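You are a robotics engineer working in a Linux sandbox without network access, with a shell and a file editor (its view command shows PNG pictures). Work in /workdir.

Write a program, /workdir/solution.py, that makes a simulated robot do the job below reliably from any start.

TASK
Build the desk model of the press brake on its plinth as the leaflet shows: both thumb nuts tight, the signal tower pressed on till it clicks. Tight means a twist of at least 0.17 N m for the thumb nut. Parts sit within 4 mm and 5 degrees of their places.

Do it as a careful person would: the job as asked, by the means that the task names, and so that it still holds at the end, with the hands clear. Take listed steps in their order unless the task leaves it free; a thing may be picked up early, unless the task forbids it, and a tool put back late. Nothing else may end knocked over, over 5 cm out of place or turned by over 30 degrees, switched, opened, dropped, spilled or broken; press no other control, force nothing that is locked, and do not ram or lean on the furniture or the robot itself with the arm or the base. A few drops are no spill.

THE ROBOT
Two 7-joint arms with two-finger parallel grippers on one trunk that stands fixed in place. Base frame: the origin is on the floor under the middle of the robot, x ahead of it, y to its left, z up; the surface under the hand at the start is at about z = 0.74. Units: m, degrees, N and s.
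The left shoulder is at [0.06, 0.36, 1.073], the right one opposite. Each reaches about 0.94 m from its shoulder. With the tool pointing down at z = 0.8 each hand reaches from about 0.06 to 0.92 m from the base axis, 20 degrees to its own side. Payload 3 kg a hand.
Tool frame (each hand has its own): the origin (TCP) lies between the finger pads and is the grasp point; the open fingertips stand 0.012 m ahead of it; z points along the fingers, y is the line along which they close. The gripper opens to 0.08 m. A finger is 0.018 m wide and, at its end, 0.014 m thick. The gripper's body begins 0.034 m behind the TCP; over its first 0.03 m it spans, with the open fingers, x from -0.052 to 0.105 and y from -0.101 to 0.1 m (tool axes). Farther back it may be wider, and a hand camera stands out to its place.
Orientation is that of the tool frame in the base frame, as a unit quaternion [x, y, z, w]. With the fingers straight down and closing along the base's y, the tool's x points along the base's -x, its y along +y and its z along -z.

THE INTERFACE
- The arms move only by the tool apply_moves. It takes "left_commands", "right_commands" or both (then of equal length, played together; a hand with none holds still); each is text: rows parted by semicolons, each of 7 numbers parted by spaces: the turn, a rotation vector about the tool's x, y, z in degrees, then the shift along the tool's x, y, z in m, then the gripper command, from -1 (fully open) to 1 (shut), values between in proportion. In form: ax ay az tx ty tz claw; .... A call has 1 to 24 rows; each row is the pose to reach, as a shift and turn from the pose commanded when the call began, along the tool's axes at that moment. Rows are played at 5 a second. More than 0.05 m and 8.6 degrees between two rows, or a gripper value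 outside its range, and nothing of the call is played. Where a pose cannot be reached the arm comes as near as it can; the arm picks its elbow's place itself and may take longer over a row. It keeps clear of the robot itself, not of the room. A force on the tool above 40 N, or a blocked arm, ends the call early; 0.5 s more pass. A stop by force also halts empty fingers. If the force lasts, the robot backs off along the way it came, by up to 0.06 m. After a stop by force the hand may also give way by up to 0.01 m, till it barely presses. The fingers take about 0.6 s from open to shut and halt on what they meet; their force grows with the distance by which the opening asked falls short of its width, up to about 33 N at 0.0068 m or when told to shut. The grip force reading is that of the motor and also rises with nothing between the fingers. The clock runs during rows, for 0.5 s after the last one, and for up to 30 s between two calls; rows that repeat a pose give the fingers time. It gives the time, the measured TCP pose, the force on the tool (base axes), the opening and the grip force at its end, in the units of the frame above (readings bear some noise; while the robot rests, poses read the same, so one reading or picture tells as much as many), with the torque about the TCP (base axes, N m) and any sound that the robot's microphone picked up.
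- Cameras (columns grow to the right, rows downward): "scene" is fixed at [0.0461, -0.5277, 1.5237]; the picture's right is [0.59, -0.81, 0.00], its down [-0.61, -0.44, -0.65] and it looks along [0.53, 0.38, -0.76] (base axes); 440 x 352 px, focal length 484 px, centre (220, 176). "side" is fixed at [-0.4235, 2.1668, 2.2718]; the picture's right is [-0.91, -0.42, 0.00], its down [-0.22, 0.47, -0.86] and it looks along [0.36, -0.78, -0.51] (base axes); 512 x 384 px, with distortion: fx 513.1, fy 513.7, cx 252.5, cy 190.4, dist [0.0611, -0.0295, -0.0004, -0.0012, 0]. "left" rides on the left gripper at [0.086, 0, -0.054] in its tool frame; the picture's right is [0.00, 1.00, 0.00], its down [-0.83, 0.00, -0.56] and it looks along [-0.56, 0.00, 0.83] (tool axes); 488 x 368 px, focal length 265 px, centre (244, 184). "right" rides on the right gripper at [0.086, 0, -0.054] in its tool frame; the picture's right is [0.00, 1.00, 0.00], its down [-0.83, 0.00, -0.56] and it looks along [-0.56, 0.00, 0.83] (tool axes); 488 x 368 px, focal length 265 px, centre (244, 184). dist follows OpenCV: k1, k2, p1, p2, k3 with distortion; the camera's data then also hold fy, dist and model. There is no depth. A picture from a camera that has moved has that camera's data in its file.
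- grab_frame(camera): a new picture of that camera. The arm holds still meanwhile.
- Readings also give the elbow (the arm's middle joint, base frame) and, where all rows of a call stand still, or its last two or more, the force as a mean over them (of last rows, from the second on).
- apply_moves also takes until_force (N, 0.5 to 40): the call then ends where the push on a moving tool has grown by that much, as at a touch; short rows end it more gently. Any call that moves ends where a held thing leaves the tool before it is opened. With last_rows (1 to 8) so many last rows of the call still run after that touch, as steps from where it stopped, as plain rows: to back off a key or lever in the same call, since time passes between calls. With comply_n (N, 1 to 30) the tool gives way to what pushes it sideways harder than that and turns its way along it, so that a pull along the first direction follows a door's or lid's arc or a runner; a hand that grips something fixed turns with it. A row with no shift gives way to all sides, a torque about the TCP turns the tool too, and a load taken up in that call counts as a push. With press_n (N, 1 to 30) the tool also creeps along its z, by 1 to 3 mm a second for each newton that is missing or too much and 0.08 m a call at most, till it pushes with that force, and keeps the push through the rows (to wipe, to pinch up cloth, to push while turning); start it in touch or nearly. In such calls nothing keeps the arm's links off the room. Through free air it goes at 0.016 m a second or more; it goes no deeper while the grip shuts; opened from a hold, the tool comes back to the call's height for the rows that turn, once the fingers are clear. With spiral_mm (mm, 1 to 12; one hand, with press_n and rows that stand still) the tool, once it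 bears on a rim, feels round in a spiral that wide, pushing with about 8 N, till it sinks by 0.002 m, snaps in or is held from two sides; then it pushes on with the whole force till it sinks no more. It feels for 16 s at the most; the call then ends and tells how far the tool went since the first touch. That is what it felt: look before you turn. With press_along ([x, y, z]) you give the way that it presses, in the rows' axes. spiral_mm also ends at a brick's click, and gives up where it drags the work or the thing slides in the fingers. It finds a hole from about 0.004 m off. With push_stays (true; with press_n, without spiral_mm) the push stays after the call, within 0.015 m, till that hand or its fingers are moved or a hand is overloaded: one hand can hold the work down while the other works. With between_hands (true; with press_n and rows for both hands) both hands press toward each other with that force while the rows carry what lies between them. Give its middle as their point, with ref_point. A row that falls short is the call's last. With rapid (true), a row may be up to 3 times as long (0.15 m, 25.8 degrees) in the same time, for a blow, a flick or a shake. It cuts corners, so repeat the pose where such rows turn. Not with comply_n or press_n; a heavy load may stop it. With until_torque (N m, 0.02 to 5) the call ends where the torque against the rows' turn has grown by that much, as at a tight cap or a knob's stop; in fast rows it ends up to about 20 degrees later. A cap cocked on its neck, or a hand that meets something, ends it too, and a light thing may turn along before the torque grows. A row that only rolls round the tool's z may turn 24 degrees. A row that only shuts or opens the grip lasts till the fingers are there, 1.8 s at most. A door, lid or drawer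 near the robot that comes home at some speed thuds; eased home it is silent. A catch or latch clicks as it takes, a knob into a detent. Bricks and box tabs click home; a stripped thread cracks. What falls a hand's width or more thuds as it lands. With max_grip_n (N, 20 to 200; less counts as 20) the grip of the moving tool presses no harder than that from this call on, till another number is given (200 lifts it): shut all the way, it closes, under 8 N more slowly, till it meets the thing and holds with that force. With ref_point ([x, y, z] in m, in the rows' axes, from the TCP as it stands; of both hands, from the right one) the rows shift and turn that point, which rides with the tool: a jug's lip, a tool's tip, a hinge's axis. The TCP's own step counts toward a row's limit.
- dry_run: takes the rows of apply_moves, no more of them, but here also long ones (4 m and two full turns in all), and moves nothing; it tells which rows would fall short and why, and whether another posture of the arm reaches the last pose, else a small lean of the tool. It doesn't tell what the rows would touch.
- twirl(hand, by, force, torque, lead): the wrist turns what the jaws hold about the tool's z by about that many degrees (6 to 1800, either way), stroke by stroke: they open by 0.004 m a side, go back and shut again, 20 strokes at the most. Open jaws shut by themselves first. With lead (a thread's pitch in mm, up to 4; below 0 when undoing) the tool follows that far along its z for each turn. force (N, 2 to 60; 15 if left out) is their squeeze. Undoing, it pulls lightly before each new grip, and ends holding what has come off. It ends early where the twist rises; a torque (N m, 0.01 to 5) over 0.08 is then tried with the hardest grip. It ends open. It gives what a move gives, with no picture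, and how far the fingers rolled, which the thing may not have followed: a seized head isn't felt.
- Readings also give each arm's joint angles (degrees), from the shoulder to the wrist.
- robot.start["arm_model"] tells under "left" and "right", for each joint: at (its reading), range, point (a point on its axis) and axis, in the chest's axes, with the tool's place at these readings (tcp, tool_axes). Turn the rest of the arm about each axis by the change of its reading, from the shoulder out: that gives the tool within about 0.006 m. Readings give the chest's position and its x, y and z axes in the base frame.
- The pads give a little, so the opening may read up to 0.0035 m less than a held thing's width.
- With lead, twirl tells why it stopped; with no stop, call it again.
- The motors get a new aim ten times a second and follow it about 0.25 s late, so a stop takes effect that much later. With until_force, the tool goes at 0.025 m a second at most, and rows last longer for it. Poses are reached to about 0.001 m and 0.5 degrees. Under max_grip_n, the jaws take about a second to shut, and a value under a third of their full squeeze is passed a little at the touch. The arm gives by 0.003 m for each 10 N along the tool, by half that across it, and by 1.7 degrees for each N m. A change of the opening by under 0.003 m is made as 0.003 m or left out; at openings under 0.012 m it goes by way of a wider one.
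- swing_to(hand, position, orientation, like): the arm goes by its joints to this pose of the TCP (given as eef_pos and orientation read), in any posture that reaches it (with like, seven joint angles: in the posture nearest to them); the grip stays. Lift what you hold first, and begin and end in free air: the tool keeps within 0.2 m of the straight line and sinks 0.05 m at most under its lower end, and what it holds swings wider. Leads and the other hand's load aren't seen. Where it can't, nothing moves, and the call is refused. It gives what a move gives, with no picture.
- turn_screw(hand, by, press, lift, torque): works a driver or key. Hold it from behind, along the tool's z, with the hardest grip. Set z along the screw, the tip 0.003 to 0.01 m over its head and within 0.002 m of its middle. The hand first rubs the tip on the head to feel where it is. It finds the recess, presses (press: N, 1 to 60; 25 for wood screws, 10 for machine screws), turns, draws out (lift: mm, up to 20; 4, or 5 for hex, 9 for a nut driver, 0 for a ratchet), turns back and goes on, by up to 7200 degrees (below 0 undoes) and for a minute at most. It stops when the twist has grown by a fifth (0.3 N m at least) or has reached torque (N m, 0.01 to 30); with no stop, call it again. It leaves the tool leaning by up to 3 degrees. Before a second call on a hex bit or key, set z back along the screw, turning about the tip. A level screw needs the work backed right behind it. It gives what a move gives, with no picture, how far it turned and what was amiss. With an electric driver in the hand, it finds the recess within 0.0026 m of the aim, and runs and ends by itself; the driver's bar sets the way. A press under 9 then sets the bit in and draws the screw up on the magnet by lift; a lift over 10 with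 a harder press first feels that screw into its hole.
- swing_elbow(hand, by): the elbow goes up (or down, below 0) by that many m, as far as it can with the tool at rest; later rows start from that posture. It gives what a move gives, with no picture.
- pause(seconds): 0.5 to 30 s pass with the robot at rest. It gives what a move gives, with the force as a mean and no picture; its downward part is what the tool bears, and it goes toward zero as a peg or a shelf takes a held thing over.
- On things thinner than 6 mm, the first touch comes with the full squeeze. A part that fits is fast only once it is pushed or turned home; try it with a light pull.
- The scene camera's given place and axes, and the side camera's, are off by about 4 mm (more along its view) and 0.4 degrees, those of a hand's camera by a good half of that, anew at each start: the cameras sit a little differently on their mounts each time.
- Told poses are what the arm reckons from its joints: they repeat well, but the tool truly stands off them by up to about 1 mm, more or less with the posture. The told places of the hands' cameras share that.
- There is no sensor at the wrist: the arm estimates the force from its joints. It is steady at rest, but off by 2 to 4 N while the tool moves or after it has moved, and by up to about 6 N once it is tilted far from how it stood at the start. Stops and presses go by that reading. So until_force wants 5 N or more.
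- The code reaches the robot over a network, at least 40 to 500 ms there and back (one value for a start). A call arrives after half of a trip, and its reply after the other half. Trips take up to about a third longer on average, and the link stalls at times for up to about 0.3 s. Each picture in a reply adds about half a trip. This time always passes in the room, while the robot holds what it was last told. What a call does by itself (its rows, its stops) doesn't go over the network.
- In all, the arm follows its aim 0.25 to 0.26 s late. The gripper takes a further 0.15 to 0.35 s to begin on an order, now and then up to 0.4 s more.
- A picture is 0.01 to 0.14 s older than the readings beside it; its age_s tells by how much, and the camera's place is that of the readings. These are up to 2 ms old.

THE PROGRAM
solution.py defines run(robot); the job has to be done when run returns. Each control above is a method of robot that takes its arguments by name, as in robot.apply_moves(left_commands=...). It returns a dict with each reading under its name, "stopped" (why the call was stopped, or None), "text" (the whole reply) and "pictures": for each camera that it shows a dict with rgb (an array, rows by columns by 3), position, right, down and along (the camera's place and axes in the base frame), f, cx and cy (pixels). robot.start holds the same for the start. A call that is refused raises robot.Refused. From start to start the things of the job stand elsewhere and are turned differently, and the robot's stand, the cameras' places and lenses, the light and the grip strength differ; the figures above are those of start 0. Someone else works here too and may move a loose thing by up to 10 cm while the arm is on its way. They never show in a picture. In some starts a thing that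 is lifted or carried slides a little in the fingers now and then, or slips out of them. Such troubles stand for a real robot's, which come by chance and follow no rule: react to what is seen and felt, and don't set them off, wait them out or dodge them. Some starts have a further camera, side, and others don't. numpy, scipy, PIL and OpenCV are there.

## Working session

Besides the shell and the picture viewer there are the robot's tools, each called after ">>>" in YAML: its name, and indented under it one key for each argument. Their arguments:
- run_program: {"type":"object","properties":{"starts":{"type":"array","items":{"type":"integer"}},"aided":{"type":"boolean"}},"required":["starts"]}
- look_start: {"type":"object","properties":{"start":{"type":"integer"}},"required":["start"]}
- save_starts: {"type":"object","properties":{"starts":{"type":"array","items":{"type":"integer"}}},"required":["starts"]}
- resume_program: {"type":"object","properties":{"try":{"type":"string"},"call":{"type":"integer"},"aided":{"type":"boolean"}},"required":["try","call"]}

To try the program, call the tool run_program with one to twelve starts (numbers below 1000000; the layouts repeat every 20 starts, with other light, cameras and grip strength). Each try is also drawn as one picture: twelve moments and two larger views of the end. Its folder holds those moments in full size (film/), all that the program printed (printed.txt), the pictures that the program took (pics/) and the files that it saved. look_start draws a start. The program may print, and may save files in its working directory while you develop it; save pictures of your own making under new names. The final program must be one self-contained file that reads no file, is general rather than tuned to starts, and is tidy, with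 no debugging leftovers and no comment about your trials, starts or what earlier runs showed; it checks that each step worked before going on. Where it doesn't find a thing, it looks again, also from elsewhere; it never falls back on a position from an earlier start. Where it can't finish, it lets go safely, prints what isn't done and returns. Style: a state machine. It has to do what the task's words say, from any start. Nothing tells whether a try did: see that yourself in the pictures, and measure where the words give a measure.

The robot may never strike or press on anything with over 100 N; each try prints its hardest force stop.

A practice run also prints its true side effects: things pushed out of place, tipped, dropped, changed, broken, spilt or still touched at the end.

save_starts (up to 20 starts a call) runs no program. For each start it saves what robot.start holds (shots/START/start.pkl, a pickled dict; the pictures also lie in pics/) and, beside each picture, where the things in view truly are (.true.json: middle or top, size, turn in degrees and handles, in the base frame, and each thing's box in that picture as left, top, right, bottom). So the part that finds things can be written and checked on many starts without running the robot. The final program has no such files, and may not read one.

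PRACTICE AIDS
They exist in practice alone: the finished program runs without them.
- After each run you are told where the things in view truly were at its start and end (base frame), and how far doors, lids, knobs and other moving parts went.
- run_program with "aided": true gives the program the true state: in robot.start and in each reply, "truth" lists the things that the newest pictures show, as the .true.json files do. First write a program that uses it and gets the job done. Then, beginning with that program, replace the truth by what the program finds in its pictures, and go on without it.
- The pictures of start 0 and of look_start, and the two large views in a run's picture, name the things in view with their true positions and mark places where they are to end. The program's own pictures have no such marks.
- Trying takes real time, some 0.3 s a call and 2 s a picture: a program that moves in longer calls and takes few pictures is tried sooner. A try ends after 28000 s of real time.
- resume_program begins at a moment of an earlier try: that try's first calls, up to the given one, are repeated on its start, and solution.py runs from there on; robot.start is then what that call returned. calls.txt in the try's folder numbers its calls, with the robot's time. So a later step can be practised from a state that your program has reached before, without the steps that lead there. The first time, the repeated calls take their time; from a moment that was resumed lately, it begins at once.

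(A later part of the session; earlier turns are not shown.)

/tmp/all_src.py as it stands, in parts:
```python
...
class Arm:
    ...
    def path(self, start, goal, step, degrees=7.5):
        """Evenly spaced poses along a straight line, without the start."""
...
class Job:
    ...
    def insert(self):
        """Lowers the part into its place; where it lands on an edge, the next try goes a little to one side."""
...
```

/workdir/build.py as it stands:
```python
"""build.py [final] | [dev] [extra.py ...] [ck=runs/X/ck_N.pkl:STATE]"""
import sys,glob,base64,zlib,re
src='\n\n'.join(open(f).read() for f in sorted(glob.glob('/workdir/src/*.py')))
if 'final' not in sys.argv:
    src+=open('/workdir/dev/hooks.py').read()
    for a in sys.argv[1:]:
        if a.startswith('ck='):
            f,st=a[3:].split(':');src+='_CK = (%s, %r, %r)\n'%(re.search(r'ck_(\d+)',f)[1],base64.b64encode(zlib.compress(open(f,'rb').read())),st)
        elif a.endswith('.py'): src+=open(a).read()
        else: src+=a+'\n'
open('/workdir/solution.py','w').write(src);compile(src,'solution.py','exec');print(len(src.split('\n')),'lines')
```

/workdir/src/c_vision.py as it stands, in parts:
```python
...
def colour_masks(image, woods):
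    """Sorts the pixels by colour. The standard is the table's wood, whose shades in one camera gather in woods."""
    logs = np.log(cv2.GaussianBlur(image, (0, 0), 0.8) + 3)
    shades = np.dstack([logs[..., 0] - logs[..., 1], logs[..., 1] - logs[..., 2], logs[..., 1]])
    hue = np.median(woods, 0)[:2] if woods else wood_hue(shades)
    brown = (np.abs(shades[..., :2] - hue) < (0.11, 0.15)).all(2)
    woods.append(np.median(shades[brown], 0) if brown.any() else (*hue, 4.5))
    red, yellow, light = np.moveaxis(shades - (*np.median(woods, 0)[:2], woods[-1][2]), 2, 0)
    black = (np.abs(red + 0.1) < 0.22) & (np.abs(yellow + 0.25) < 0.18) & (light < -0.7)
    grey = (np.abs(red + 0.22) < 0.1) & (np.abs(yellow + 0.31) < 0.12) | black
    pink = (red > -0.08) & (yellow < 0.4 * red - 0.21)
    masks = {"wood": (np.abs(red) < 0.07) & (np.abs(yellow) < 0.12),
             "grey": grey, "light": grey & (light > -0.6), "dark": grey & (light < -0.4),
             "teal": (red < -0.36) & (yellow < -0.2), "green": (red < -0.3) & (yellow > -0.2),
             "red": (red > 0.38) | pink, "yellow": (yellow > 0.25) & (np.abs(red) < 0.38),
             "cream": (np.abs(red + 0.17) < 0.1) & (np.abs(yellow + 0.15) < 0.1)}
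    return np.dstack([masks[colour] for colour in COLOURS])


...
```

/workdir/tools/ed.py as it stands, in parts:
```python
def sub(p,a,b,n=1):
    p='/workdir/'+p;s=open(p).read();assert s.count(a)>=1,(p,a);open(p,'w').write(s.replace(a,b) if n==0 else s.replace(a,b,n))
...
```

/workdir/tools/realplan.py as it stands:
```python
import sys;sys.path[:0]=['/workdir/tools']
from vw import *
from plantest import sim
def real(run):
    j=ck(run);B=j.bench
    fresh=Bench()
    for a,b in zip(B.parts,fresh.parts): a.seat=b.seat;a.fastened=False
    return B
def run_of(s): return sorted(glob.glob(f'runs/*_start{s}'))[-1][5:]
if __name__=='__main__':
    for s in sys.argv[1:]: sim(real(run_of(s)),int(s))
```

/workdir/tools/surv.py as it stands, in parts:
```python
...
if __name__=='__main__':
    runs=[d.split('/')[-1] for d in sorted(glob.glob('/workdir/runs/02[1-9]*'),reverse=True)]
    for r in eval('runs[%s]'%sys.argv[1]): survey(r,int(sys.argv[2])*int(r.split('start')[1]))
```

View /workdir/view/v.png

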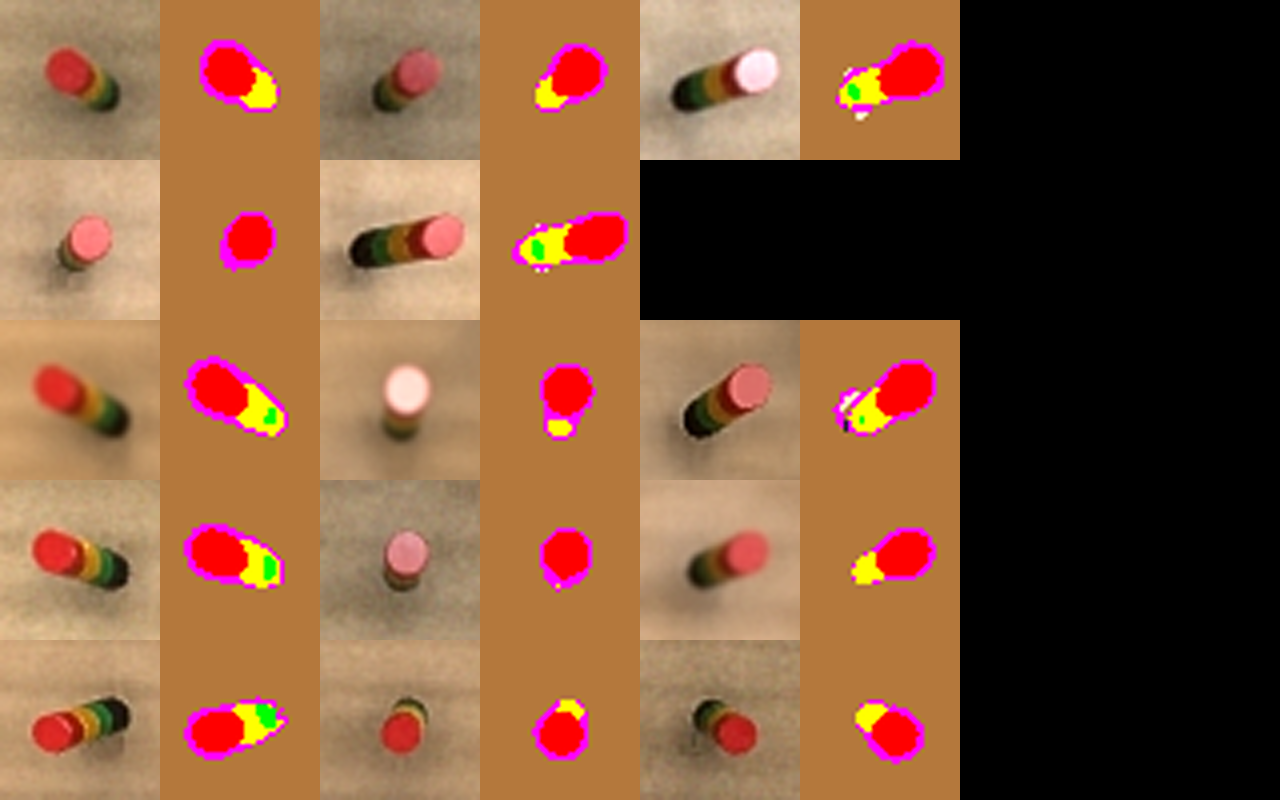

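```bash
cd /workdir && python - <<'E'
import sys;sys.path.insert(0,'tools')
from ed import *
sub('src/c_vision.py','(yellow < 0.4 * red - 0.21)','(yellow < 0.4 * red - 0.21) & (light > -0.5)')
sub('tools/surv.py',"glob.glob('/workdir/runs/02[1-9]*')","glob.glob('/workdir/runs/02[1-9]*')+glob.glob('/workdir/runs/019*')")
E
head -5 tools/holds.py tools/aims.py tools/appr.py | cut -c1-200
export OMP_NUM_THREADS=1 OPENBLAS_NUM_THREADS=1; (timeout 570 python tools/surv.py ::-2 0 > /tmp/s0.txt 2>&1 &) ; timeout 570 python tools/surv.py -2::-2 0 > /tmp/s1.txt 2>&1; cat /tmp/s0.txt /tmp/s1.txt | cut -c10-
```

```text
==> tools/holds.py <==
"""hypotheses for the hold in all AIM cases.  holds.py K N"""
import os,sys;sys.path[:0]=['/workdir/tools']
os.environ['OMP_NUM_THREADS']=os.environ['OPENBLAS_NUM_THREADS']='1'
from vw import *
cv2.setNumThreads(1)

==> tools/aims.py <==
"""collects the view pairs of all AIM states with truth into dev/aims.pkl"""
import os,sys;sys.path[:0]=['/workdir/tools']
from vw import *
out=[]
for d in sorted(glob.glob('/workdir/runs/0*')):

==> tools/appr.py <==
"""error of the single-view estimate before a grasp"""
import os,sys;sys.path[:0]=['/workdir/tools']
os.environ['OMP_NUM_THREADS']=os.environ['OPENBLAS_NUM_THREADS']='1'
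from vw import *
S={}
141 plint 3:68/36 plate 3:58/42 frame 2:56/20 leafl 2:59/35 cal die 2:62/28 housi 3:54/32 housi 2:34/26 cover 3:74/0 nut 2:77/8 nut 1:68/8 tower 1:53/1
144 plint 2:66/37 plate 3:54/42 frame 1:64/26 leafl 2:64/44 cal die 1:68/39 housi 2:51/37 housi 1:42/33 cover 2:81/54 nut 2:83/6 nut 1:79/6 tower 1:58/0
147 plint 3:71/40 plate 2:69/43 frame 1:61/32 leafl 3:67/0 cal die 2:73/28 housi 2:60/44 housi 1:54/33 cover 3:86/0 nut 2:82/5 nut 1:78/5 tower 1:60/4
149 plint 3:53/27 plate 2:54/29 frame 2:41/19 leafl 2:62/40 cal die 1:52/24 housi 4:45/30 housi 2:44/23 cover 3:65/0 nut 2:73/9 nut 1:70/9 tower 1:42/1
154 plint 3:66/36 plate 2:63/42 frame 1:53/24 leafl 3:59/0 cal die 1:65/25 housi 4:55/31 housi 2:51/31 cover 3:80/0 nut 2:77/15 nut 1:75/15 tower 1:52/2
156 plint 3:69/38 plate 3:60/45 frame 1:61/29 leafl 3:69/0 cal die 1:69/32 housi 4:61/31 housi 2:55/30 cover 3:84/0 nut 2:78/7 nut 1:74/7 tower 1:56/0
160 plint 2:67/39 plate 2:55/39 frame 1:44/18 leafl 3:58/0 cal die 1:47/32 housi 4:58/37 housi 2:56/28 cover 2:73/46 nut 2:79/10 nut 1:78/10 tower 1:51/1
162 plint 3:62/33 plate 2:57/32 frame 2:54/23 leafl 3:65/0 cal die 1:56/28 housi 3:60/35 housi 1:57/32 cover 3:77/0 nut 2:73/9 nut 1:70/16 tower 1:47/1
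166 plint 3:63/37 plate 3:70/42 frame 1:52/25 leafl 3:60/0 cal die 1:60/33 housi 3:60/38 housi 2:51/33 cover 3:76/0 nut 2:79/8 nut 1:73/8 tower 1:57/0
170 plint 3:65/37 plate 2:65/38 frame 1:56/27 leafl 3:60/0 cal die 2:63/27 housi 3:57/37 housi 2:51/33 cover 2:78/56 nut 2:79/14 nut 1:72/14 tower 1:59/0
173 plint 3:60/35 plate 3:61/42 frame 1:57/25 leafl 3:75/0 cal die 1:67/32 housi 3:63/38 housi 1:60/38 cover 2:79/56 nut 2:80/6 nut 1:80/15 tower 1:52/0
177 plint 3:56/32 plate 2:65/36 frame 2:53/28 leafl 2:59/34 cal die 1:63/35 housi 3:54/37 housi 1:53/34 cover 3:79/0 nut 2:77/14 nut 1:76/14 tower 1:52/0
180 plint 3:66/39 plate 3:62/45 frame 2:54/20 leafl 2:57/34 cal die 1:50/31 housi 3:64/41 housi 2:60/31 cover 3:77/0 nut 2:78/9 nut 1:78/11 tower 1:60/0
183 plint 3:63/34 plate 2:61/31 frame 1:52/24 leafl 2:63/21 cal die 1:60/29 housi 2:44/29 housi 1:39/27 cover 3:75/0 nut 2:77/3 nut 1:73/3 tower 1:45/1
187 plint 2:59/37 plate 2:63/38 frame 2:47/21 leafl 3:70/0 cal die 1:64/53 housi 2:51/38 housi 1:47/33 cover 3:75/0 nut 2:76/4 nut 1:69/4 tower 1:54/1
189 plint 3:60/33 plate 2:61/34 frame 3:53/24 leafl 3:63/0 cal die 1:61/40 housi 2:58/41 housi 1:58/35 cover 3:81/0 nut 2:83/11 nut 1:74/11 tower 1:52/5
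194 plint 3:67/36 plate 1:63/42 frame 2:56/25 leafl 3:66/0 cal die 1:60/26 housi 4:56/29 housi 2:52/29 cover 2:79/51 nut 2:80/15 nut 1:78/15 tower 1:53/0
196 plint 3:53/32 plate 3:58/42 frame 1:58/29 leafl 3:56/0 cal die 1:66/37 housi 3:55/36 housi 2:52/34 cover 3:79/0 nut 2:76/8 nut 1:74/8 tower 1:56/0
202 plint 2:75/41 plate 3:72/40 frame 2:64/28 leafl 3:72/0 cal die 1:63/31 housi 3:71/41 housi 1:66/40 cover 3:83/0 nut 2:80/10 nut 1:78/30 tower 1:61/0
204 plint 2:74/45 plate 2:62/50 frame 1:65/29 leafl 3:72/0 cal die 1:66/48 housi 2:57/42 housi 1:46/33 cover 2:83/52 nut 2:86/7 nut 1:79/7 tower 1:60/1
143 plint 2:57/31 plate 1:67/35 frame 2:62/24 leafl 2:65/32 cal die 1:63/33 housi 3:55/34 housi 1:50/32 cover 3:83/0 nut 2:82/5 nut 1:81/5 tower 1:54/0
145 plint 3:54/32 plate 2:56/37 frame 1:54/24 leafl 3:55/0 cal die 2:78/27 housi 3:56/33 housi 1:53/33 cover 3:81/0 nut 2:77/5 nut 1:76/5 tower 1:49/2
148 plint 3:56/32 plate 2:62/34 frame 1:52/21 leafl 3:55/0 cal die 1:64/23 housi 3:52/41 housi 1:51/41 cover 3:74/0 nut 2:77/8 nut 1:72/8 tower 1:53/0
152 plint 3:52/33 plate 3:58/35 frame 2:45/24 leafl 3:68/0 cal die 2:72/43 housi 2:58/45 housi 1:55/45 cover 2:85/59 nut 2:78/8 nut 1:77/14 tower 1:56/5
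155 plint 3:68/39 plate 2:64/36 frame 1:51/25 leafl 3:60/0 cal die 1:43/28 housi 4:55/33 housi 2:53/29 cover 3:75/0 nut 2:79/5 nut 1:72/5 tower 1:53/0
157 plint 3:58/32 plate 1:60/34 frame 3:53/20 leafl 2:69/43 cal die 1:54/32 housi 3:54/36 housi 1:50/35 cover 2:83/48 nut 2:73/14 nut 1:70/14 tower 1:45/0
161 plint 3:73/42 plate 3:59/41 frame 2:71/22 leafl 2:66/40 cal die 1:60/48 housi 4:48/30 housi 2:34/27 cover 3:87/0 nut 2:82/6 nut 1:71/6 tower 1:49/0
164 plint 3:69/39 plate 3:65/42 frame 1:53/24 leafl 2:67/43 cal die 1:61/35 housi 3:55/32 housi 2:40/28 cover 2:76/47 nut 2:79/5 nut 1:71/5 tower 1:49/0
169 plint 3:68/41 plate 2:69/37 frame 2:57/27 leafl 3:69/0 cal die 1:62/34 housi 3:60/40 housi 2:57/35 cover 3:83/0 nut 2:83/13 nut 1:78/13 tower 1:57/1
171 plint 3:70/39 plate 2:61/42 frame 1:56/25 leafl 3:51/0 cal die 2:78/34 housi 3:58/35 housi 1:56/35 cover 3:78/0 nut 2:77/7 nut 1:77/7 tower 1:52/0
176 plint 3:66/38 plate 3:60/46 frame 1:61/31 leafl 3:62/0 cal die 1:71/32 housi 4:62/34 housi 2:54/30 cover 3:86/0 nut 2:79/7 nut 1:76/7 tower 1:59/0
178 plint 3:61/31 plate 3:60/44 frame 1:51/23 leafl 3:55/0 cal die 1:51/26 housi 3:57/42 housi 1:55/42 cover 3:69/0 nut 2:72/12 nut 1:72/12 tower 1:53/0
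181 plint 3:76/42 plate 3:66/47 frame 2:67/25 leafl 2:72/42 cal die 1:59/48 housi 3:52/34 housi 2:38/32 cover 3:78/0 nut 2:79/8 nut 1:76/8 tower 1:55/0
185 plint 3:57/31 plate 2:51/36 frame 1:62/24 leafl 3:63/0 cal die 1:74/37 housi 3:53/42 housi 1:50/42 cover 3:84/0 nut 2:81/4 nut 1:78/4 tower 1:41/0
188 plint 3:71/42 plate 1:69/37 frame 1:62/27 leafl 3:63/0 cal die 1:68/37 housi 4:62/37 housi 2:61/37 cover 3:88/0 nut 2:81/6 nut 1:80/6 tower 1:58/2
192 plint 3:58/34 plate 3:59/37 frame 2:62/25 leafl 2:59/38 cal die 1:73/61 housi 3:56/41 housi 2:49/30 cover 3:79/0 nut 2:77/8 nut 1:77/12 tower 1:56/0
195 plint 3:71/41 plate 2:73/41 frame 1:56/27 leafl 3:63/0 cal die 1:47/32 housi 4:62/35 housi 2:57/33 cover 3:80/0 nut 2:83/5 nut 1:77/5 tower 1:57/0
197 plint 3:49/29 plate 1:63/37 frame 2:37/20 leafl 2:53/37 cal die 1:62/30 housi 3:50/35 housi 1:50/35 cover 2:76/46 nut 2:77/16 nut 1:75/16 tower 1:52/4
203 plint 2:59/33 plate 2:77/39 frame 2:54/27 leafl 2:62/30 cal die 1:68/27 housi 2:49/36 housi 1:45/32 cover 3:80/0 nut 2:83/5 nut 1:79/5 tower 1:56/0
206 plint 3:63/37 plate 1:75/41 frame 1:65/30 leafl 3:68/0 cal die 1:63/35 housi 4:65/34 housi 2:55/34 cover 2:88/58 nut 2:85/8 nut 1:82/21 tower 1:61/1
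```

```bash
cd /workdir && python build.py final && awk 'length>120' solution.py | wc -l && SOL=/workdir/solution.py timeout 550 python tools/sim.py 161 2>&1 | tail -3; rm -rf src_backup025; cp -r src src_backup025; md5sum solution.py
```

```text
2093 lines
0
The model is built.
161 unfitted: [] clock 937 cpu 91
7041be6e5fe47564756feb4193340e3f  solution.py
```

>>> run_program:
  starts: [224,231,232,233,234,235,236,237,238,239,241,245]

```text
start 224: the program ran to its end; ended at 1266 s after 710 calls; force stops 0; side effects: none; picture: runs/027_start224/film.png
truly, at the start (base frame, m): model plinth middle [0.669, -0.057, 0.749], turned 95.0 degrees; model bed middle [0.638, 0.264, 0.772], turned -111.0 degrees; model die middle [0.474, 0.282, 0.748], turned 143.0 degrees; model back gauge middle [0.585, 0.284, 0.774], turned -111.0 degrees; side frame middle [0.7, -0.219, 0.815], turned -85.0 degrees; side frame middle [0.704, -0.269, 0.815], turned -85.0 degrees; tie bar middle [0.684, 0.246, 0.762], turned -111.0 degrees; model ram middle [0.731, 0.228, 0.775], turned -111.0 degrees; drive housing middle [0.439, 0.023, 0.76], turned 120.0 degrees; drive housing middle [0.49, 0.167, 0.76], turned 38.0 degrees; top cover middle [0.513, -0.466, 0.754], turned -146.0 degrees; fence post middle [0.689, -0.359, 0.796], turned -85.0 degrees; fence post middle [0.753, -0.354, 0.796], turned -85.0 degrees; fence panel middle [0.717, -0.315, 0.781], turned -85.0 degrees; thumb nut middle [0.772, 0.037, 0.747], turned 25.0 degrees; thumb nut middle [0.47, -0.041, 0.747], turned 71.0 degrees
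truly, at the end (base frame, m): model plinth middle [0.669, -0.057, 0.749], turned 95.0 degrees; model bed middle [0.7, -0.038, 0.772], turned 95.0 degrees; model die middle [0.742, -0.033, 0.747], turned -78.0 degrees; model back gauge middle [0.664, -0.041, 0.774], turned 95.0 degrees; side frame middle [0.7, -0.219, 0.815], turned -85.0 degrees; side frame middle [0.704, -0.269, 0.815], turned -85.0 degrees; tie bar middle [0.684, 0.246, 0.762], turned -111.0 degrees; model ram middle [0.73, 0.228, 0.775], turned -111.0 degrees; drive housing middle [0.439, 0.023, 0.76], turned 120.0 degrees; drive housing middle [0.49, 0.167, 0.76], turned 38.0 degrees; top cover middle [0.513, -0.466, 0.754], turned -146.0 degrees; fence post middle [0.689, -0.359, 0.796], turned -85.0 degrees; fence post middle [0.753, -0.354, 0.796], turned -85.0 degrees; fence panel middle [0.717, -0.315, 0.781], turned -85.0 degrees; thumb nut middle [0.737, 0.037, 0.747], turned 149.0 degrees; thumb nut middle [0.47, -0.041, 0.747], turned 71.0 degrees
Not done: die, side frame, side frame, ram, tie bar, drive housing, drive housing, top cover, thumb nut, thumb nut, fence post, fence post, signal tower, fence panel

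start 231: the program ran to its end; ended at 1232 s after 536 calls; force stops 0; side effects: none; picture: runs/027_start231/film.png
truly, at the start (base frame, m): model plinth middle [0.597, 0.01, 0.749], turned -90.0 degrees; model bed middle [0.599, 0.301, 0.772], turned -116.0 degrees; model die middle [0.493, 0.063, 0.748], turned 91.0 degrees; model back gauge middle [0.548, 0.326, 0.774], turned -116.0 degrees; side frame middle [0.626, -0.186, 0.815], turned -97.0 degrees; side frame middle [0.619, -0.236, 0.815], turned -97.0 degrees; tie bar middle [0.644, 0.28, 0.762], turned -116.0 degrees; model ram middle [0.688, 0.258, 0.775], turned -116.0 degrees; drive housing middle [0.414, -0.101, 0.76], turned -154.0 degrees; drive housing middle [0.711, -0.052, 0.76], turned 66.0 degrees; top cover middle [0.442, -0.326, 0.754], turned -128.0 degrees; fence post middle [0.585, -0.32, 0.796], turned -97.0 degrees; fence post middle [0.649, -0.329, 0.796], turned -97.0 degrees; fence panel middle [0.622, -0.283, 0.781], turned -97.0 degrees; thumb nut middle [0.422, 0.019, 0.747], turned 77.0 degrees; thumb nut middle [0.387, -0.22, 0.747], turned 117.0 degrees
truly, at the end (base frame, m): model plinth middle [0.597, 0.01, 0.749], turned -90.0 degrees; model bed middle [0.565, -0.006, 0.772], turned 90.0 degrees; model die middle [0.565, -0.005, 0.794], turned 90.0 degrees; model back gauge middle [0.601, -0.006, 0.774], turned -90.0 degrees; side frame middle [0.604, -0.068, 0.815], turned -90.0 degrees; side frame middle [0.604, 0.056, 0.815], turned -90.0 degrees; tie bar middle [0.641, -0.006, 0.859], turned 90.0 degrees; model ram middle [0.566, -0.006, 0.846], turned 90.0 degrees; drive housing middle [0.56, 0.035, 0.857], turned -90.0 degrees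; drive housing middle [0.56, -0.047, 0.857], turned -90.0 degrees; top cover middle [0.608, -0.006, 0.892], turned -90.0 degrees; fence post middle [0.633, 0.1, 0.797], turned 0.0 degrees; fence post middle [0.557, 0.1, 0.797], turned -148.0 degrees; fence panel middle [0.595, 0.1, 0.806], turned -89.0 degrees; thumb nut middle [0.607, 0.056, 0.888], turned 69.0 degrees; thumb nut middle [0.607, -0.068, 0.888], turned 96.0 degrees
The model is built.

start 232: the program ran to its end; ended at 1220 s after 483 calls; force stops 0; side effects: none; picture: runs/027_start232/film.png
truly, at the start (base frame, m): model plinth middle [0.707, -0.079, 0.749], turned 175.0 degrees; model bed middle [0.645, 0.173, 0.772], turned -64.0 degrees; model die middle [0.495, 0.165, 0.748], turned 74.0 degrees; model back gauge middle [0.594, 0.148, 0.774], turned -64.0 degrees; side frame middle [0.706, -0.252, 0.815], turned -85.0 degrees; side frame middle [0.71, -0.302, 0.815], turned -85.0 degrees; tie bar middle [0.69, 0.195, 0.762], turned -64.0 degrees; model ram middle [0.734, 0.216, 0.775], turned -64.0 degrees; drive housing middle [0.432, -0.061, 0.76], turned -114.0 degrees; drive housing middle [0.561, -0.266, 0.76], turned -149.0 degrees; top cover middle [0.521, -0.403, 0.754], turned -39.0 degrees; fence post middle [0.695, -0.392, 0.796], turned -85.0 degrees; fence post middle [0.759, -0.387, 0.796], turned -85.0 degrees; fence panel middle [0.723, -0.348, 0.781], turned -85.0 degrees; thumb nut middle [0.432, -0.172, 0.747], turned 31.0 degrees; thumb nut middle [0.51, -0.008, 0.747], turned 28.0 degrees
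truly, at the end (base frame, m): model plinth middle [0.693, -0.088, 0.749], turned 177.0 degrees; model bed middle [0.678, -0.055, 0.772], turned -3.0 degrees; model die middle [0.678, -0.055, 0.794], turned -3.0 degrees; model back gauge middle [0.677, -0.091, 0.774], turned 177.0 degrees; side frame middle [0.738, -0.097, 0.815], turned 177.0 degrees; side frame middle [0.614, -0.091, 0.815], turned 176.0 degrees; tie bar middle [0.674, -0.131, 0.859], turned -3.0 degrees; model ram middle [0.678, -0.056, 0.846], turned -3.0 degrees; drive housing middle [0.638, -0.048, 0.857], turned 177.0 degrees; drive housing middle [0.719, -0.052, 0.857], turned 177.0 degrees; top cover middle [0.676, -0.097, 0.892], turned -3.0 degrees; fence post middle [0.78, -0.129, 0.797], turned -78.0 degrees; fence post middle [0.785, -0.053, 0.797], turned 87.0 degrees; fence panel middle [0.783, -0.091, 0.806], turned -3.0 degrees; thumb nut middle [0.738, -0.1, 0.888], turned -2.0 degrees; thumb nut middle [0.614, -0.094, 0.888], turned 1.0 degrees
The model is built.

start 233: the program ran to its end; ended at 1372 s after 531 calls; force stops 0; side effects: none; picture: runs/027_start233/film.png
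truly, at the start (base frame, m): model plinth middle [0.579, -0.05, 0.749], turned -66.0 degrees; model bed middle [0.578, 0.212, 0.772], turned -91.0 degrees; model die middle [0.396, -0.034, 0.748], turned -54.0 degrees; model back gauge middle [0.522, 0.213, 0.774], turned -91.0 degrees; side frame middle [0.628, -0.248, 0.815], turned -91.0 degrees; side frame middle [0.627, -0.298, 0.815], turned -91.0 degrees; tie bar middle [0.628, 0.212, 0.762], turned -91.0 degrees; model ram middle [0.678, 0.211, 0.775], turned -91.0 degrees; drive housing middle [0.462, 0.121, 0.76], turned -69.0 degrees; drive housing middle [0.718, -0.077, 0.76], turned -83.0 degrees; top cover middle [0.474, -0.281, 0.754], turned 166.0 degrees; fence post middle [0.602, -0.386, 0.796], turned -91.0 degrees; fence post middle [0.666, -0.387, 0.796], turned -91.0 degrees; fence panel middle [0.635, -0.345, 0.781], turned -91.0 degrees; thumb nut middle [0.709, -0.011, 0.747], turned 92.0 degrees; thumb nut middle [0.493, -0.384, 0.747], turned 61.0 degrees
truly, at the end (base frame, m): model plinth middle [0.579, -0.05, 0.749], turned -66.0 degrees; model bed middle [0.556, -0.077, 0.772], turned -66.0 degrees; model die middle [0.556, -0.078, 0.794], turned -66.0 degrees; model back gauge middle [0.589, -0.063, 0.774], turned -66.0 degrees; side frame middle [0.566, -0.005, 0.815], turned -66.0 degrees; side frame middle [0.617, -0.118, 0.815], turned -66.0 degrees; tie bar middle [0.625, -0.046, 0.859], turned -66.0 degrees; model ram middle [0.557, -0.077, 0.846], turned -66.0 degrees; drive housing middle [0.534, -0.042, 0.857], turned -66.0 degrees; drive housing middle [0.568, -0.116, 0.857], turned -66.0 degrees; top cover middle [0.594, -0.06, 0.892], turned 114.0 degrees; fence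 post middle [0.575, 0.048, 0.797], turned 26.0 degrees; fence post middle [0.505, 0.016, 0.797], turned -111.0 degrees; fence panel middle [0.54, 0.032, 0.806], turned -65.0 degrees; thumb nut middle [0.569, -0.004, 0.888], turned -115.0 degrees; thumb nut middle [0.62, -0.116, 0.888], turned 57.0 degrees
The model is built.

start 234: the program ran to its end; ended at 1269 s after 536 calls; force stops 0; side effects: none; picture: runs/027_start234/film.png
truly, at the start (base frame, m): model plinth middle [0.747, 0.01, 0.749], turned -90.0 degrees; model bed middle [0.622, 0.283, 0.772], turned -116.0 degrees; model die middle [0.617, -0.015, 0.748], turned -89.0 degrees; model back gauge middle [0.571, 0.308, 0.774], turned -116.0 degrees; side frame middle [0.789, -0.195, 0.815], turned -90.0 degrees; side frame middle [0.789, -0.245, 0.815], turned -90.0 degrees; tie bar middle [0.667, 0.261, 0.762], turned -116.0 degrees; model ram middle [0.712, 0.239, 0.775], turned -116.0 degrees; drive housing middle [0.861, -0.081, 0.76], turned 153.0 degrees; drive housing middle [0.566, -0.024, 0.76], turned 160.0 degrees; top cover middle [0.579, -0.327, 0.754], turned -97.0 degrees; fence post middle [0.767, -0.333, 0.796], turned -90.0 degrees; fence post middle [0.831, -0.333, 0.796], turned -90.0 degrees; fence panel middle [0.798, -0.291, 0.781], turned -90.0 degrees; thumb nut middle [0.681, -0.213, 0.747], turned 119.0 degrees; thumb nut middle [0.581, -0.154, 0.747], turned -3.0 degrees
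truly, at the end (base frame, m): model plinth middle [0.692, -0.035, 0.749], turned -89.0 degrees; model bed middle [0.66, -0.052, 0.772], turned 91.0 degrees; model die middle [0.66, -0.052, 0.794], turned 91.0 degrees; model back gauge middle [0.696, -0.051, 0.774], turned -89.0 degrees; side frame middle [0.7, -0.113, 0.815], turned -89.0 degrees; side frame middle [0.698, 0.011, 0.815], turned -89.0 degrees; tie bar middle [0.736, -0.051, 0.859], turned 91.0 degrees; model ram middle [0.661, -0.052, 0.846], turned 91.0 degrees; drive housing middle [0.654, -0.011, 0.857], turned -89.0 degrees; drive housing middle [0.656, -0.092, 0.857], turned -89.0 degrees; top cover middle [0.703, -0.052, 0.892], turned -88.0 degrees; fence post middle [0.726, 0.056, 0.797], turned -149.0 degrees; fence post middle [0.65, 0.054, 0.797], turned -134.0 degrees; fence panel middle [0.689, 0.055, 0.806], turned -89.0 degrees; thumb nut middle [0.703, -0.113, 0.888], turned 21.0 degrees; thumb nut middle [0.701, 0.011, 0.888], turned -42.0 degrees
The model is built.

start 235: the program ran to its end; ended at 611 s after 235 calls; force stops 0; side effects: none; picture: runs/027_start235/film.png
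truly, at the start (base frame, m): model plinth middle [0.617, -0.003, 0.749], turned -55.0 degrees; model bed middle [0.703, 0.29, 0.772], turned -90.0 degrees; model die middle [0.784, 0.075, 0.748], turned -80.0 degrees; model back gauge middle [0.646, 0.29, 0.774], turned -90.0 degrees; side frame middle [0.68, -0.219, 0.815], turned -94.0 degrees; side frame middle [0.677, -0.269, 0.815], turned -94.0 degrees; tie bar middle [0.753, 0.29, 0.762], turned -90.0 degrees; model ram middle [0.802, 0.289, 0.775], turned -90.0 degrees; drive housing middle [0.565, 0.237, 0.76], turned 135.0 degrees; drive housing middle [0.423, -0.103, 0.76], turned 110.0 degrees; top cover middle [0.5, -0.222, 0.754], turned 145.0 degrees; fence post middle [0.648, -0.356, 0.796], turned -94.0 degrees; fence post middle [0.712, -0.36, 0.796], turned -94.0 degrees; fence panel middle [0.683, -0.316, 0.781], turned -94.0 degrees; thumb nut middle [0.476, -0.111, 0.747], turned 85.0 degrees; thumb nut middle [0.808, -0.092, 0.747], turned -37.0 degrees
truly, at the end (base frame, m): model plinth middle [0.617, -0.003, 0.749], turned -55.0 degrees; model bed middle [0.6, -0.034, 0.772], turned 125.0 degrees; model die middle [0.6, -0.034, 0.794], turned -55.0 degrees; model back gauge middle [0.629, -0.014, 0.774], turned -55.0 degrees; side frame middle [0.596, 0.039, 0.815], turned -55.0 degrees; side frame middle [0.667, -0.063, 0.815], turned -55.0 degrees; tie bar middle [0.724, 0.302, 0.762], turned -91.0 degrees; model ram middle [0.748, 0.304, 0.77], turned -91.0 degrees; drive housing middle [0.565, 0.237, 0.76], turned 135.0 degrees; drive housing middle [0.423, -0.103, 0.76], turned 110.0 degrees; top cover middle [0.5, -0.222, 0.754], turned 145.0 degrees; fence post middle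 [0.648, -0.354, 0.796], turned -94.0 degrees; fence post middle [0.712, -0.359, 0.796], turned -94.0 degrees; fence panel middle [0.683, -0.315, 0.781], turned -94.0 degrees; thumb nut middle [0.476, -0.111, 0.747], turned 85.0 degrees; thumb nut middle [0.433, 0.0, 0.747], turned -7.0 degrees
Not done: ram, tie bar, drive housing, drive housing, top cover, thumb nut, thumb nut, fence post, fence post, signal tower, fence panel

start 236: the program ran to its end; ended at 1347 s after 596 calls; force stops 0; side effects: none; picture: runs/027_start236/film.png
truly, at the start (base frame, m): model plinth middle [0.684, -0.029, 0.749], turned 141.0 degrees; model bed middle [0.542, 0.215, 0.772], turned -96.0 degrees; model die middle [0.461, -0.112, 0.748], turned -143.0 degrees; model back gauge middle [0.485, 0.221, 0.774], turned -96.0 degrees; side frame middle [0.684, -0.227, 0.815], turned -91.0 degrees; side frame middle [0.683, -0.277, 0.815], turned -91.0 degrees; tie bar middle [0.591, 0.21, 0.762], turned -96.0 degrees; model ram middle [0.641, 0.205, 0.775], turned -96.0 degrees; drive housing middle [0.437, 0.081, 0.76], turned 119.0 degrees; drive housing middle [0.517, 0.048, 0.76], turned 27.0 degrees; top cover middle [0.523, -0.263, 0.754], turned -119.0 degrees; fence post middle [0.657, -0.365, 0.796], turned -91.0 degrees; fence post middle [0.721, -0.366, 0.796], turned -91.0 degrees; fence panel middle [0.69, -0.324, 0.781], turned -91.0 degrees; thumb nut middle [0.437, -0.027, 0.747], turned 177.0 degrees; thumb nut middle [0.454, 0.029, 0.747], turned -37.0 degrees
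truly, at the end (base frame, m): model plinth middle [0.684, -0.029, 0.749], turned 141.0 degrees; model bed middle [0.692, 0.007, 0.772], turned -39.0 degrees; model die middle [0.692, 0.006, 0.794], turned 142.0 degrees; model back gauge middle [0.67, -0.021, 0.774], turned 141.0 degrees; side frame middle [0.619, 0.015, 0.815], turned 141.0 degrees; side frame middle [0.716, -0.062, 0.815], turned 141.0 degrees; tie bar middle [0.644, -0.052, 0.859], turned 141.0 degrees; model ram middle [0.692, 0.006, 0.846], turned -39.0 degrees; drive housing middle [0.727, -0.015, 0.857], turned 141.0 degrees; drive housing middle [0.663, 0.036, 0.857], turned 141.0 degrees; top cover middle [0.666, -0.027, 0.892], turned -39.0 degrees; fence post middle [0.732, -0.113, 0.797], turned -114.0 degrees; fence post middle [0.78, -0.054, 0.797], turned 51.0 degrees; fence panel middle [0.756, -0.084, 0.806], turned -39.0 degrees; thumb nut middle [0.714, -0.065, 0.888], turned 147.0 degrees; thumb nut middle [0.618, 0.012, 0.888], turned 85.0 degrees
The model is built.

start 237: the program ran to its end; ended at 1235 s after 557 calls; force stops 0; side effects: none; picture: runs/027_start237/film.png
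truly, at the start (base frame, m): model plinth middle [0.678, 0.089, 0.749], turned 87.0 degrees; model bed middle [0.684, 0.323, 0.772], turned -91.0 degrees; model die middle [0.527, 0.388, 0.748], turned -1.0 degrees; model back gauge middle [0.627, 0.324, 0.774], turned -91.0 degrees; side frame middle [0.762, -0.164, 0.815], turned -81.0 degrees; side frame middle [0.77, -0.213, 0.815], turned -81.0 degrees; tie bar middle [0.734, 0.322, 0.762], turned -91.0 degrees; model ram middle [0.783, 0.321, 0.775], turned -91.0 degrees; drive housing middle [0.795, 0.071, 0.76], turned -136.0 degrees; drive housing middle [0.803, -0.071, 0.76], turned 113.0 degrees; top cover middle [0.545, -0.227, 0.754], turned -126.0 degrees; fence post middle [0.762, -0.304, 0.796], turned -81.0 degrees; fence post middle [0.825, -0.294, 0.796], turned -81.0 degrees; fence panel middle [0.787, -0.258, 0.781], turned -81.0 degrees; thumb nut middle [0.53, -0.09, 0.747], turned 56.0 degrees; thumb nut middle [0.542, 0.029, 0.747], turned 102.0 degrees
truly, at the end (base frame, m): model plinth middle [0.662, 0.082, 0.749], turned 87.0 degrees; model bed middle [0.695, 0.096, 0.772], turned 87.0 degrees; model die middle [0.696, 0.096, 0.794], turned -94.0 degrees; model back gauge middle [0.66, 0.099, 0.774], turned 87.0 degrees; side frame middle [0.653, 0.037, 0.815], turned 86.0 degrees; side frame middle [0.66, 0.16, 0.815], turned 86.0 degrees; tie bar middle [0.62, 0.101, 0.859], turned 87.0 degrees; model ram middle [0.695, 0.096, 0.846], turned 87.0 degrees; drive housing middle [0.703, 0.137, 0.857], turned 87.0 degrees; drive housing middle [0.698, 0.055, 0.857], turned 87.0 degrees; top cover middle [0.654, 0.099, 0.892], turned -93.0 degrees; fence post middle [0.621, -0.005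, 0.797], turned -18.0 degrees; fence post middle [0.697, -0.01, 0.797], turned 12.0 degrees; fence panel middle [0.66, -0.008, 0.806], turned 86.0 degrees; thumb nut middle [0.657, 0.16, 0.888], turned 24.0 degrees; thumb nut middle [0.65, 0.037, 0.888], turned 56.0 degrees
The model is built.

start 238: the program ran to its end; ended at 1085 s after 492 calls; force stops 0; side effects: none; picture: runs/027_start238/film.png
truly, at the start (base frame, m): model plinth middle [0.597, -0.04, 0.749], turned -90.0 degrees; model bed middle [0.588, 0.197, 0.772], turned -98.0 degrees; model die middle [0.703, -0.1, 0.748], turned 62.0 degrees; model back gauge middle [0.532, 0.205, 0.774], turned -98.0 degrees; side frame middle [0.665, -0.22, 0.815], turned -78.0 degrees; side frame middle [0.675, -0.269, 0.815], turned -78.0 degrees; tie bar middle [0.638, 0.19, 0.762], turned -98.0 degrees; model ram middle [0.687, 0.183, 0.775], turned -98.0 degrees; drive housing middle [0.448, 0.136, 0.76], turned 111.0 degrees; drive housing middle [0.489, -0.02, 0.76], turned -172.0 degrees; top cover middle [0.454, -0.302, 0.754], turned -112.0 degrees; fence post middle [0.671, -0.36, 0.796], turned -78.0 degrees; fence post middle [0.733, -0.347, 0.796], turned -78.0 degrees; fence panel middle [0.694, -0.312, 0.781], turned -78.0 degrees; thumb nut middle [0.485, -0.111, 0.747], turned -67.0 degrees; thumb nut middle [0.406, 0.049, 0.747], turned 81.0 degrees
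truly, at the end (base frame, m): model plinth middle [0.597, -0.04, 0.749], turned -90.0 degrees; model bed middle [0.565, -0.056, 0.772], turned -90.0 degrees; model die middle [0.565, -0.056, 0.794], turned 90.0 degrees; model back gauge middle [0.601, -0.056, 0.774], turned -90.0 degrees; side frame middle [0.604, 0.006, 0.815], turned -90.0 degrees; side frame middle [0.604, -0.118, 0.815], turned -90.0 degrees; tie bar middle [0.641, -0.056, 0.859], turned 90.0 degrees; model ram middle [0.566, -0.056, 0.846], turned -90.0 degrees; drive housing middle [0.56, -0.097, 0.857], turned -90.0 degrees; drive housing middle [0.56, -0.015, 0.857], turned -90.0 degrees; top cover middle [0.607, -0.056, 0.892], turned -90.0 degrees; fence post middle [0.633, 0.05, 0.797], turned 30.0 degrees; fence post middle [0.557, 0.05, 0.797], turned -120.0 degrees; fence panel middle [0.595, 0.051, 0.806], turned -90.0 degrees; thumb nut middle [0.607, -0.117, 0.888], turned -90.0 degrees; thumb nut middle [0.607, 0.006, 0.888], turned 49.0 degrees
The model is built.

start 239: the program ran to its end; ended at 1103 s after 488 calls; force stops 0; side effects: none; picture: runs/027_start239/film.png
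truly, at the start (base frame, m): model plinth middle [0.658, -0.05, 0.749], turned -7.0 degrees; model bed middle [0.603, 0.194, 0.772], turned -91.0 degrees; model die middle [0.399, 0.23, 0.748], turned 113.0 degrees; model back gauge middle [0.546, 0.195, 0.774], turned -91.0 degrees; side frame middle [0.698, -0.292, 0.815], turned -100.0 degrees; side frame middle [0.69, -0.341, 0.815], turned -100.0 degrees; tie bar middle [0.653, 0.193, 0.762], turned -91.0 degrees; model ram middle [0.703, 0.192, 0.775], turned -91.0 degrees; drive housing middle [0.616, -0.191, 0.76], turned -12.0 degrees; drive housing middle [0.389, 0.057, 0.76], turned -113.0 degrees; top cover middle [0.499, -0.387, 0.754], turned -174.0 degrees; fence post middle [0.652, -0.424, 0.796], turned -100.0 degrees; fence post middle [0.715, -0.435, 0.796], turned -100.0 degrees; fence panel middle [0.69, -0.388, 0.781], turned -100.0 degrees; thumb nut middle [0.441, -0.088, 0.747], turned -75.0 degrees; thumb nut middle [0.563, -0.259, 0.747], turned 129.0 degrees
truly, at the end (base frame, m): model plinth middle [0.658, -0.05, 0.749], turned -7.0 degrees; model bed middle [0.67, -0.084, 0.772], turned -7.0 degrees; model die middle [0.67, -0.084, 0.794], turned 173.0 degrees; model back gauge middle [0.674, -0.048, 0.774], turned -7.0 degrees; side frame middle [0.613, -0.038, 0.815], turned -7.0 degrees; side frame middle [0.736, -0.052, 0.815], turned -7.0 degrees; tie bar middle [0.679, -0.008, 0.859], turned -7.0 degrees; model ram middle [0.67, -0.083, 0.846], turned -7.0 degrees; drive housing middle [0.629, -0.084, 0.857], turned -7.0 degrees; drive housing middle [0.71, -0.093, 0.857], turned -7.0 degrees; top cover middle [0.675, -0.042, 0.892], turned 174.0 degrees; fence post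 middle [0.573, -0.004, 0.797], turned -95.0 degrees; fence post middle [0.564, -0.079, 0.797], turned -112.0 degrees; fence panel middle [0.569, -0.041, 0.806], turned -6.0 degrees; thumb nut middle [0.614, -0.035, 0.888], turned -29.0 degrees; thumb nut middle [0.737, -0.049, 0.888], turned 99.0 degrees
The model is built.

start 241: the program ran to its end; ended at 1092 s after 482 calls; force stops 0; side effects: none; picture: runs/027_start241/film.png
truly, at the start (base frame, m): model plinth middle [0.573, -0.079, 0.749], turned 134.0 degrees; model bed middle [0.571, 0.188, 0.772], turned -110.0 degrees; model die middle [0.37, -0.057, 0.748], turned 76.0 degrees; model back gauge middle [0.517, 0.208, 0.774], turned -110.0 degrees; side frame middle [0.556, -0.297, 0.815], turned -84.0 degrees; side frame middle [0.561, -0.347, 0.815], turned -84.0 degrees; tie bar middle [0.618, 0.17, 0.762], turned -110.0 degrees; model ram middle [0.664, 0.153, 0.775], turned -110.0 degrees; drive housing middle [0.419, 0.183, 0.76], turned 69.0 degrees; drive housing middle [0.344, 0.168, 0.76], turned 69.0 degrees; top cover middle [0.406, -0.426, 0.754], turned -131.0 degrees; fence post middle [0.548, -0.437, 0.796], turned -84.0 degrees; fence post middle [0.612, -0.43, 0.796], turned -84.0 degrees; fence panel middle [0.575, -0.392, 0.781], turned -84.0 degrees; thumb nut middle [0.695, -0.27, 0.747], turned -131.0 degrees; thumb nut middle [0.428, 0.012, 0.747], turned 91.0 degrees
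truly, at the end (base frame, m): model plinth middle [0.573, -0.079, 0.749], turned 134.0 degrees; model bed middle [0.585, -0.045, 0.772], turned 134.0 degrees; model die middle [0.585, -0.045, 0.794], turned -46.0 degrees; model back gauge middle [0.559, -0.07, 0.774], turned 134.0 degrees; side frame middle [0.599, -0.117, 0.815], turned 134.0 degrees; side frame middle [0.513, -0.028, 0.815], turned 134.0 degrees; tie bar middle [0.53, -0.098, 0.859], turned 134.0 degrees; model ram middle [0.584, -0.046, 0.846], turned 134.0 degrees; drive housing middle [0.617, -0.071, 0.857], turned 134.0 degrees; drive housing middle [0.56, -0.012, 0.857], turned 134.0 degrees; top cover middle [0.554, -0.075, 0.892], turned -46.0 degrees; fence post middle [0.609, -0.169, 0.797], turned -121.0 degrees; fence post middle [0.664, -0.116, 0.797], turned 44.0 degrees; fence panel middle [0.636, -0.142, 0.806], turned -46.0 degrees; thumb nut middle [0.597, -0.119, 0.888], turned -126.0 degrees; thumb nut middle [0.511, -0.03, 0.888], turned 94.0 degrees
The model is built.

start 245: the program ran to its end; ended at 1195 s after 497 calls; force stops 0; side effects: none; picture: runs/027_start245/film.png
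truly, at the start (base frame, m): model plinth middle [0.664, 0.049, 0.749], turned -159.0 degrees; model bed middle [0.675, 0.345, 0.772], turned -121.0 degrees; model die middle [0.474, 0.167, 0.748], turned -100.0 degrees; model back gauge middle [0.627, 0.375, 0.774], turned -121.0 degrees; side frame middle [0.744, -0.14, 0.815], turned -96.0 degrees; side frame middle [0.738, -0.189, 0.815], turned -96.0 degrees; tie bar middle [0.718, 0.319, 0.762], turned -121.0 degrees; model ram middle [0.76, 0.293, 0.775], turned -121.0 degrees; drive housing middle [0.53, 0.235, 0.76], turned -137.0 degrees; drive housing middle [0.49, 0.082, 0.76], turned -134.0 degrees; top cover middle [0.578, -0.143, 0.754], turned -86.0 degrees; fence post middle [0.706, -0.275, 0.796], turned -96.0 degrees; fence post middle [0.769, -0.282, 0.796], turned -96.0 degrees; fence panel middle [0.742, -0.237, 0.781], turned -96.0 degrees; thumb nut middle [0.455, -0.12, 0.747], turned 67.0 degrees; thumb nut middle [0.466, -0.216, 0.747], turned -25.0 degrees
truly, at the end (base frame, m): model plinth middle [0.61, 0.031, 0.749], turned -157.0 degrees; model bed middle [0.583, 0.055, 0.772], turned -157.0 degrees; model die middle [0.583, 0.055, 0.794], turned -157.0 degrees; model back gauge middle [0.597, 0.022, 0.774], turned -157.0 degrees; side frame middle [0.655, 0.043, 0.815], turned -157.0 degrees; side frame middle [0.541, -0.006, 0.815], turned -157.0 degrees; tie bar middle [0.612, -0.015, 0.859], turned -157.0 degrees; model ram middle [0.583, 0.054, 0.846], turned -157.0 degrees; drive housing middle [0.618, 0.075, 0.857], turned -157.0 degrees; drive housing middle [0.543, 0.043, 0.857], turned -157.0 degrees; top cover middle [0.6, 0.016, 0.892], turned -156.0 degrees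; fence post middle [0.707, 0.034, 0.797], turned -52.0 degrees; fence post middle [0.677, 0.103, 0.797], turned 114.0 degrees; fence panel middle [0.692, 0.069, 0.806], turned 23.0 degrees; thumb nut middle [0.542, -0.009, 0.888], turned 39.0 degrees; thumb nut middle [0.656, 0.04, 0.888], turned -101.0 degrees
The model is built.
```

```bash
cd /workdir; md5sum solution.py; ls runs | tail -30; ls runs/027_start224 runs/027_start235; wc -l src/*.py
```

```text
7041be6e5fe47564756feb4193340e3f  solution.py
024_start230
024_start231
027_start224
027_start231
027_start232
027_start233
027_start234
027_start235
027_start236
027_start237
027_start238
027_start239
027_start241
027_start245
sim_s145_3
sim_s148_3
sim_s152_3
sim_s154_3
sim_s155_3
sim_s160_0
sim_s160_3
sim_s161_0
sim_s161_3
sim_s162_3
sim_s164_3
sim_s166_3
sim_s169_3
sim_s170_3
sim_s171_3
sim_s173_3
runs/027_start224:
calls.txt
film
film.png
pics
printed.txt
solution.py

runs/027_start235:
calls.txt
film
film.png
pics
printed.txt
solution.py
   183 src/a_geom.py
   180 src/b_models.py
   347 src/c_vision.py
   141 src/c_wayward.py
   186 src/d_arm.py
   149 src/e_bench.py
   440 src/f_plan.py
   452 src/g_job.py
  2078 total
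```

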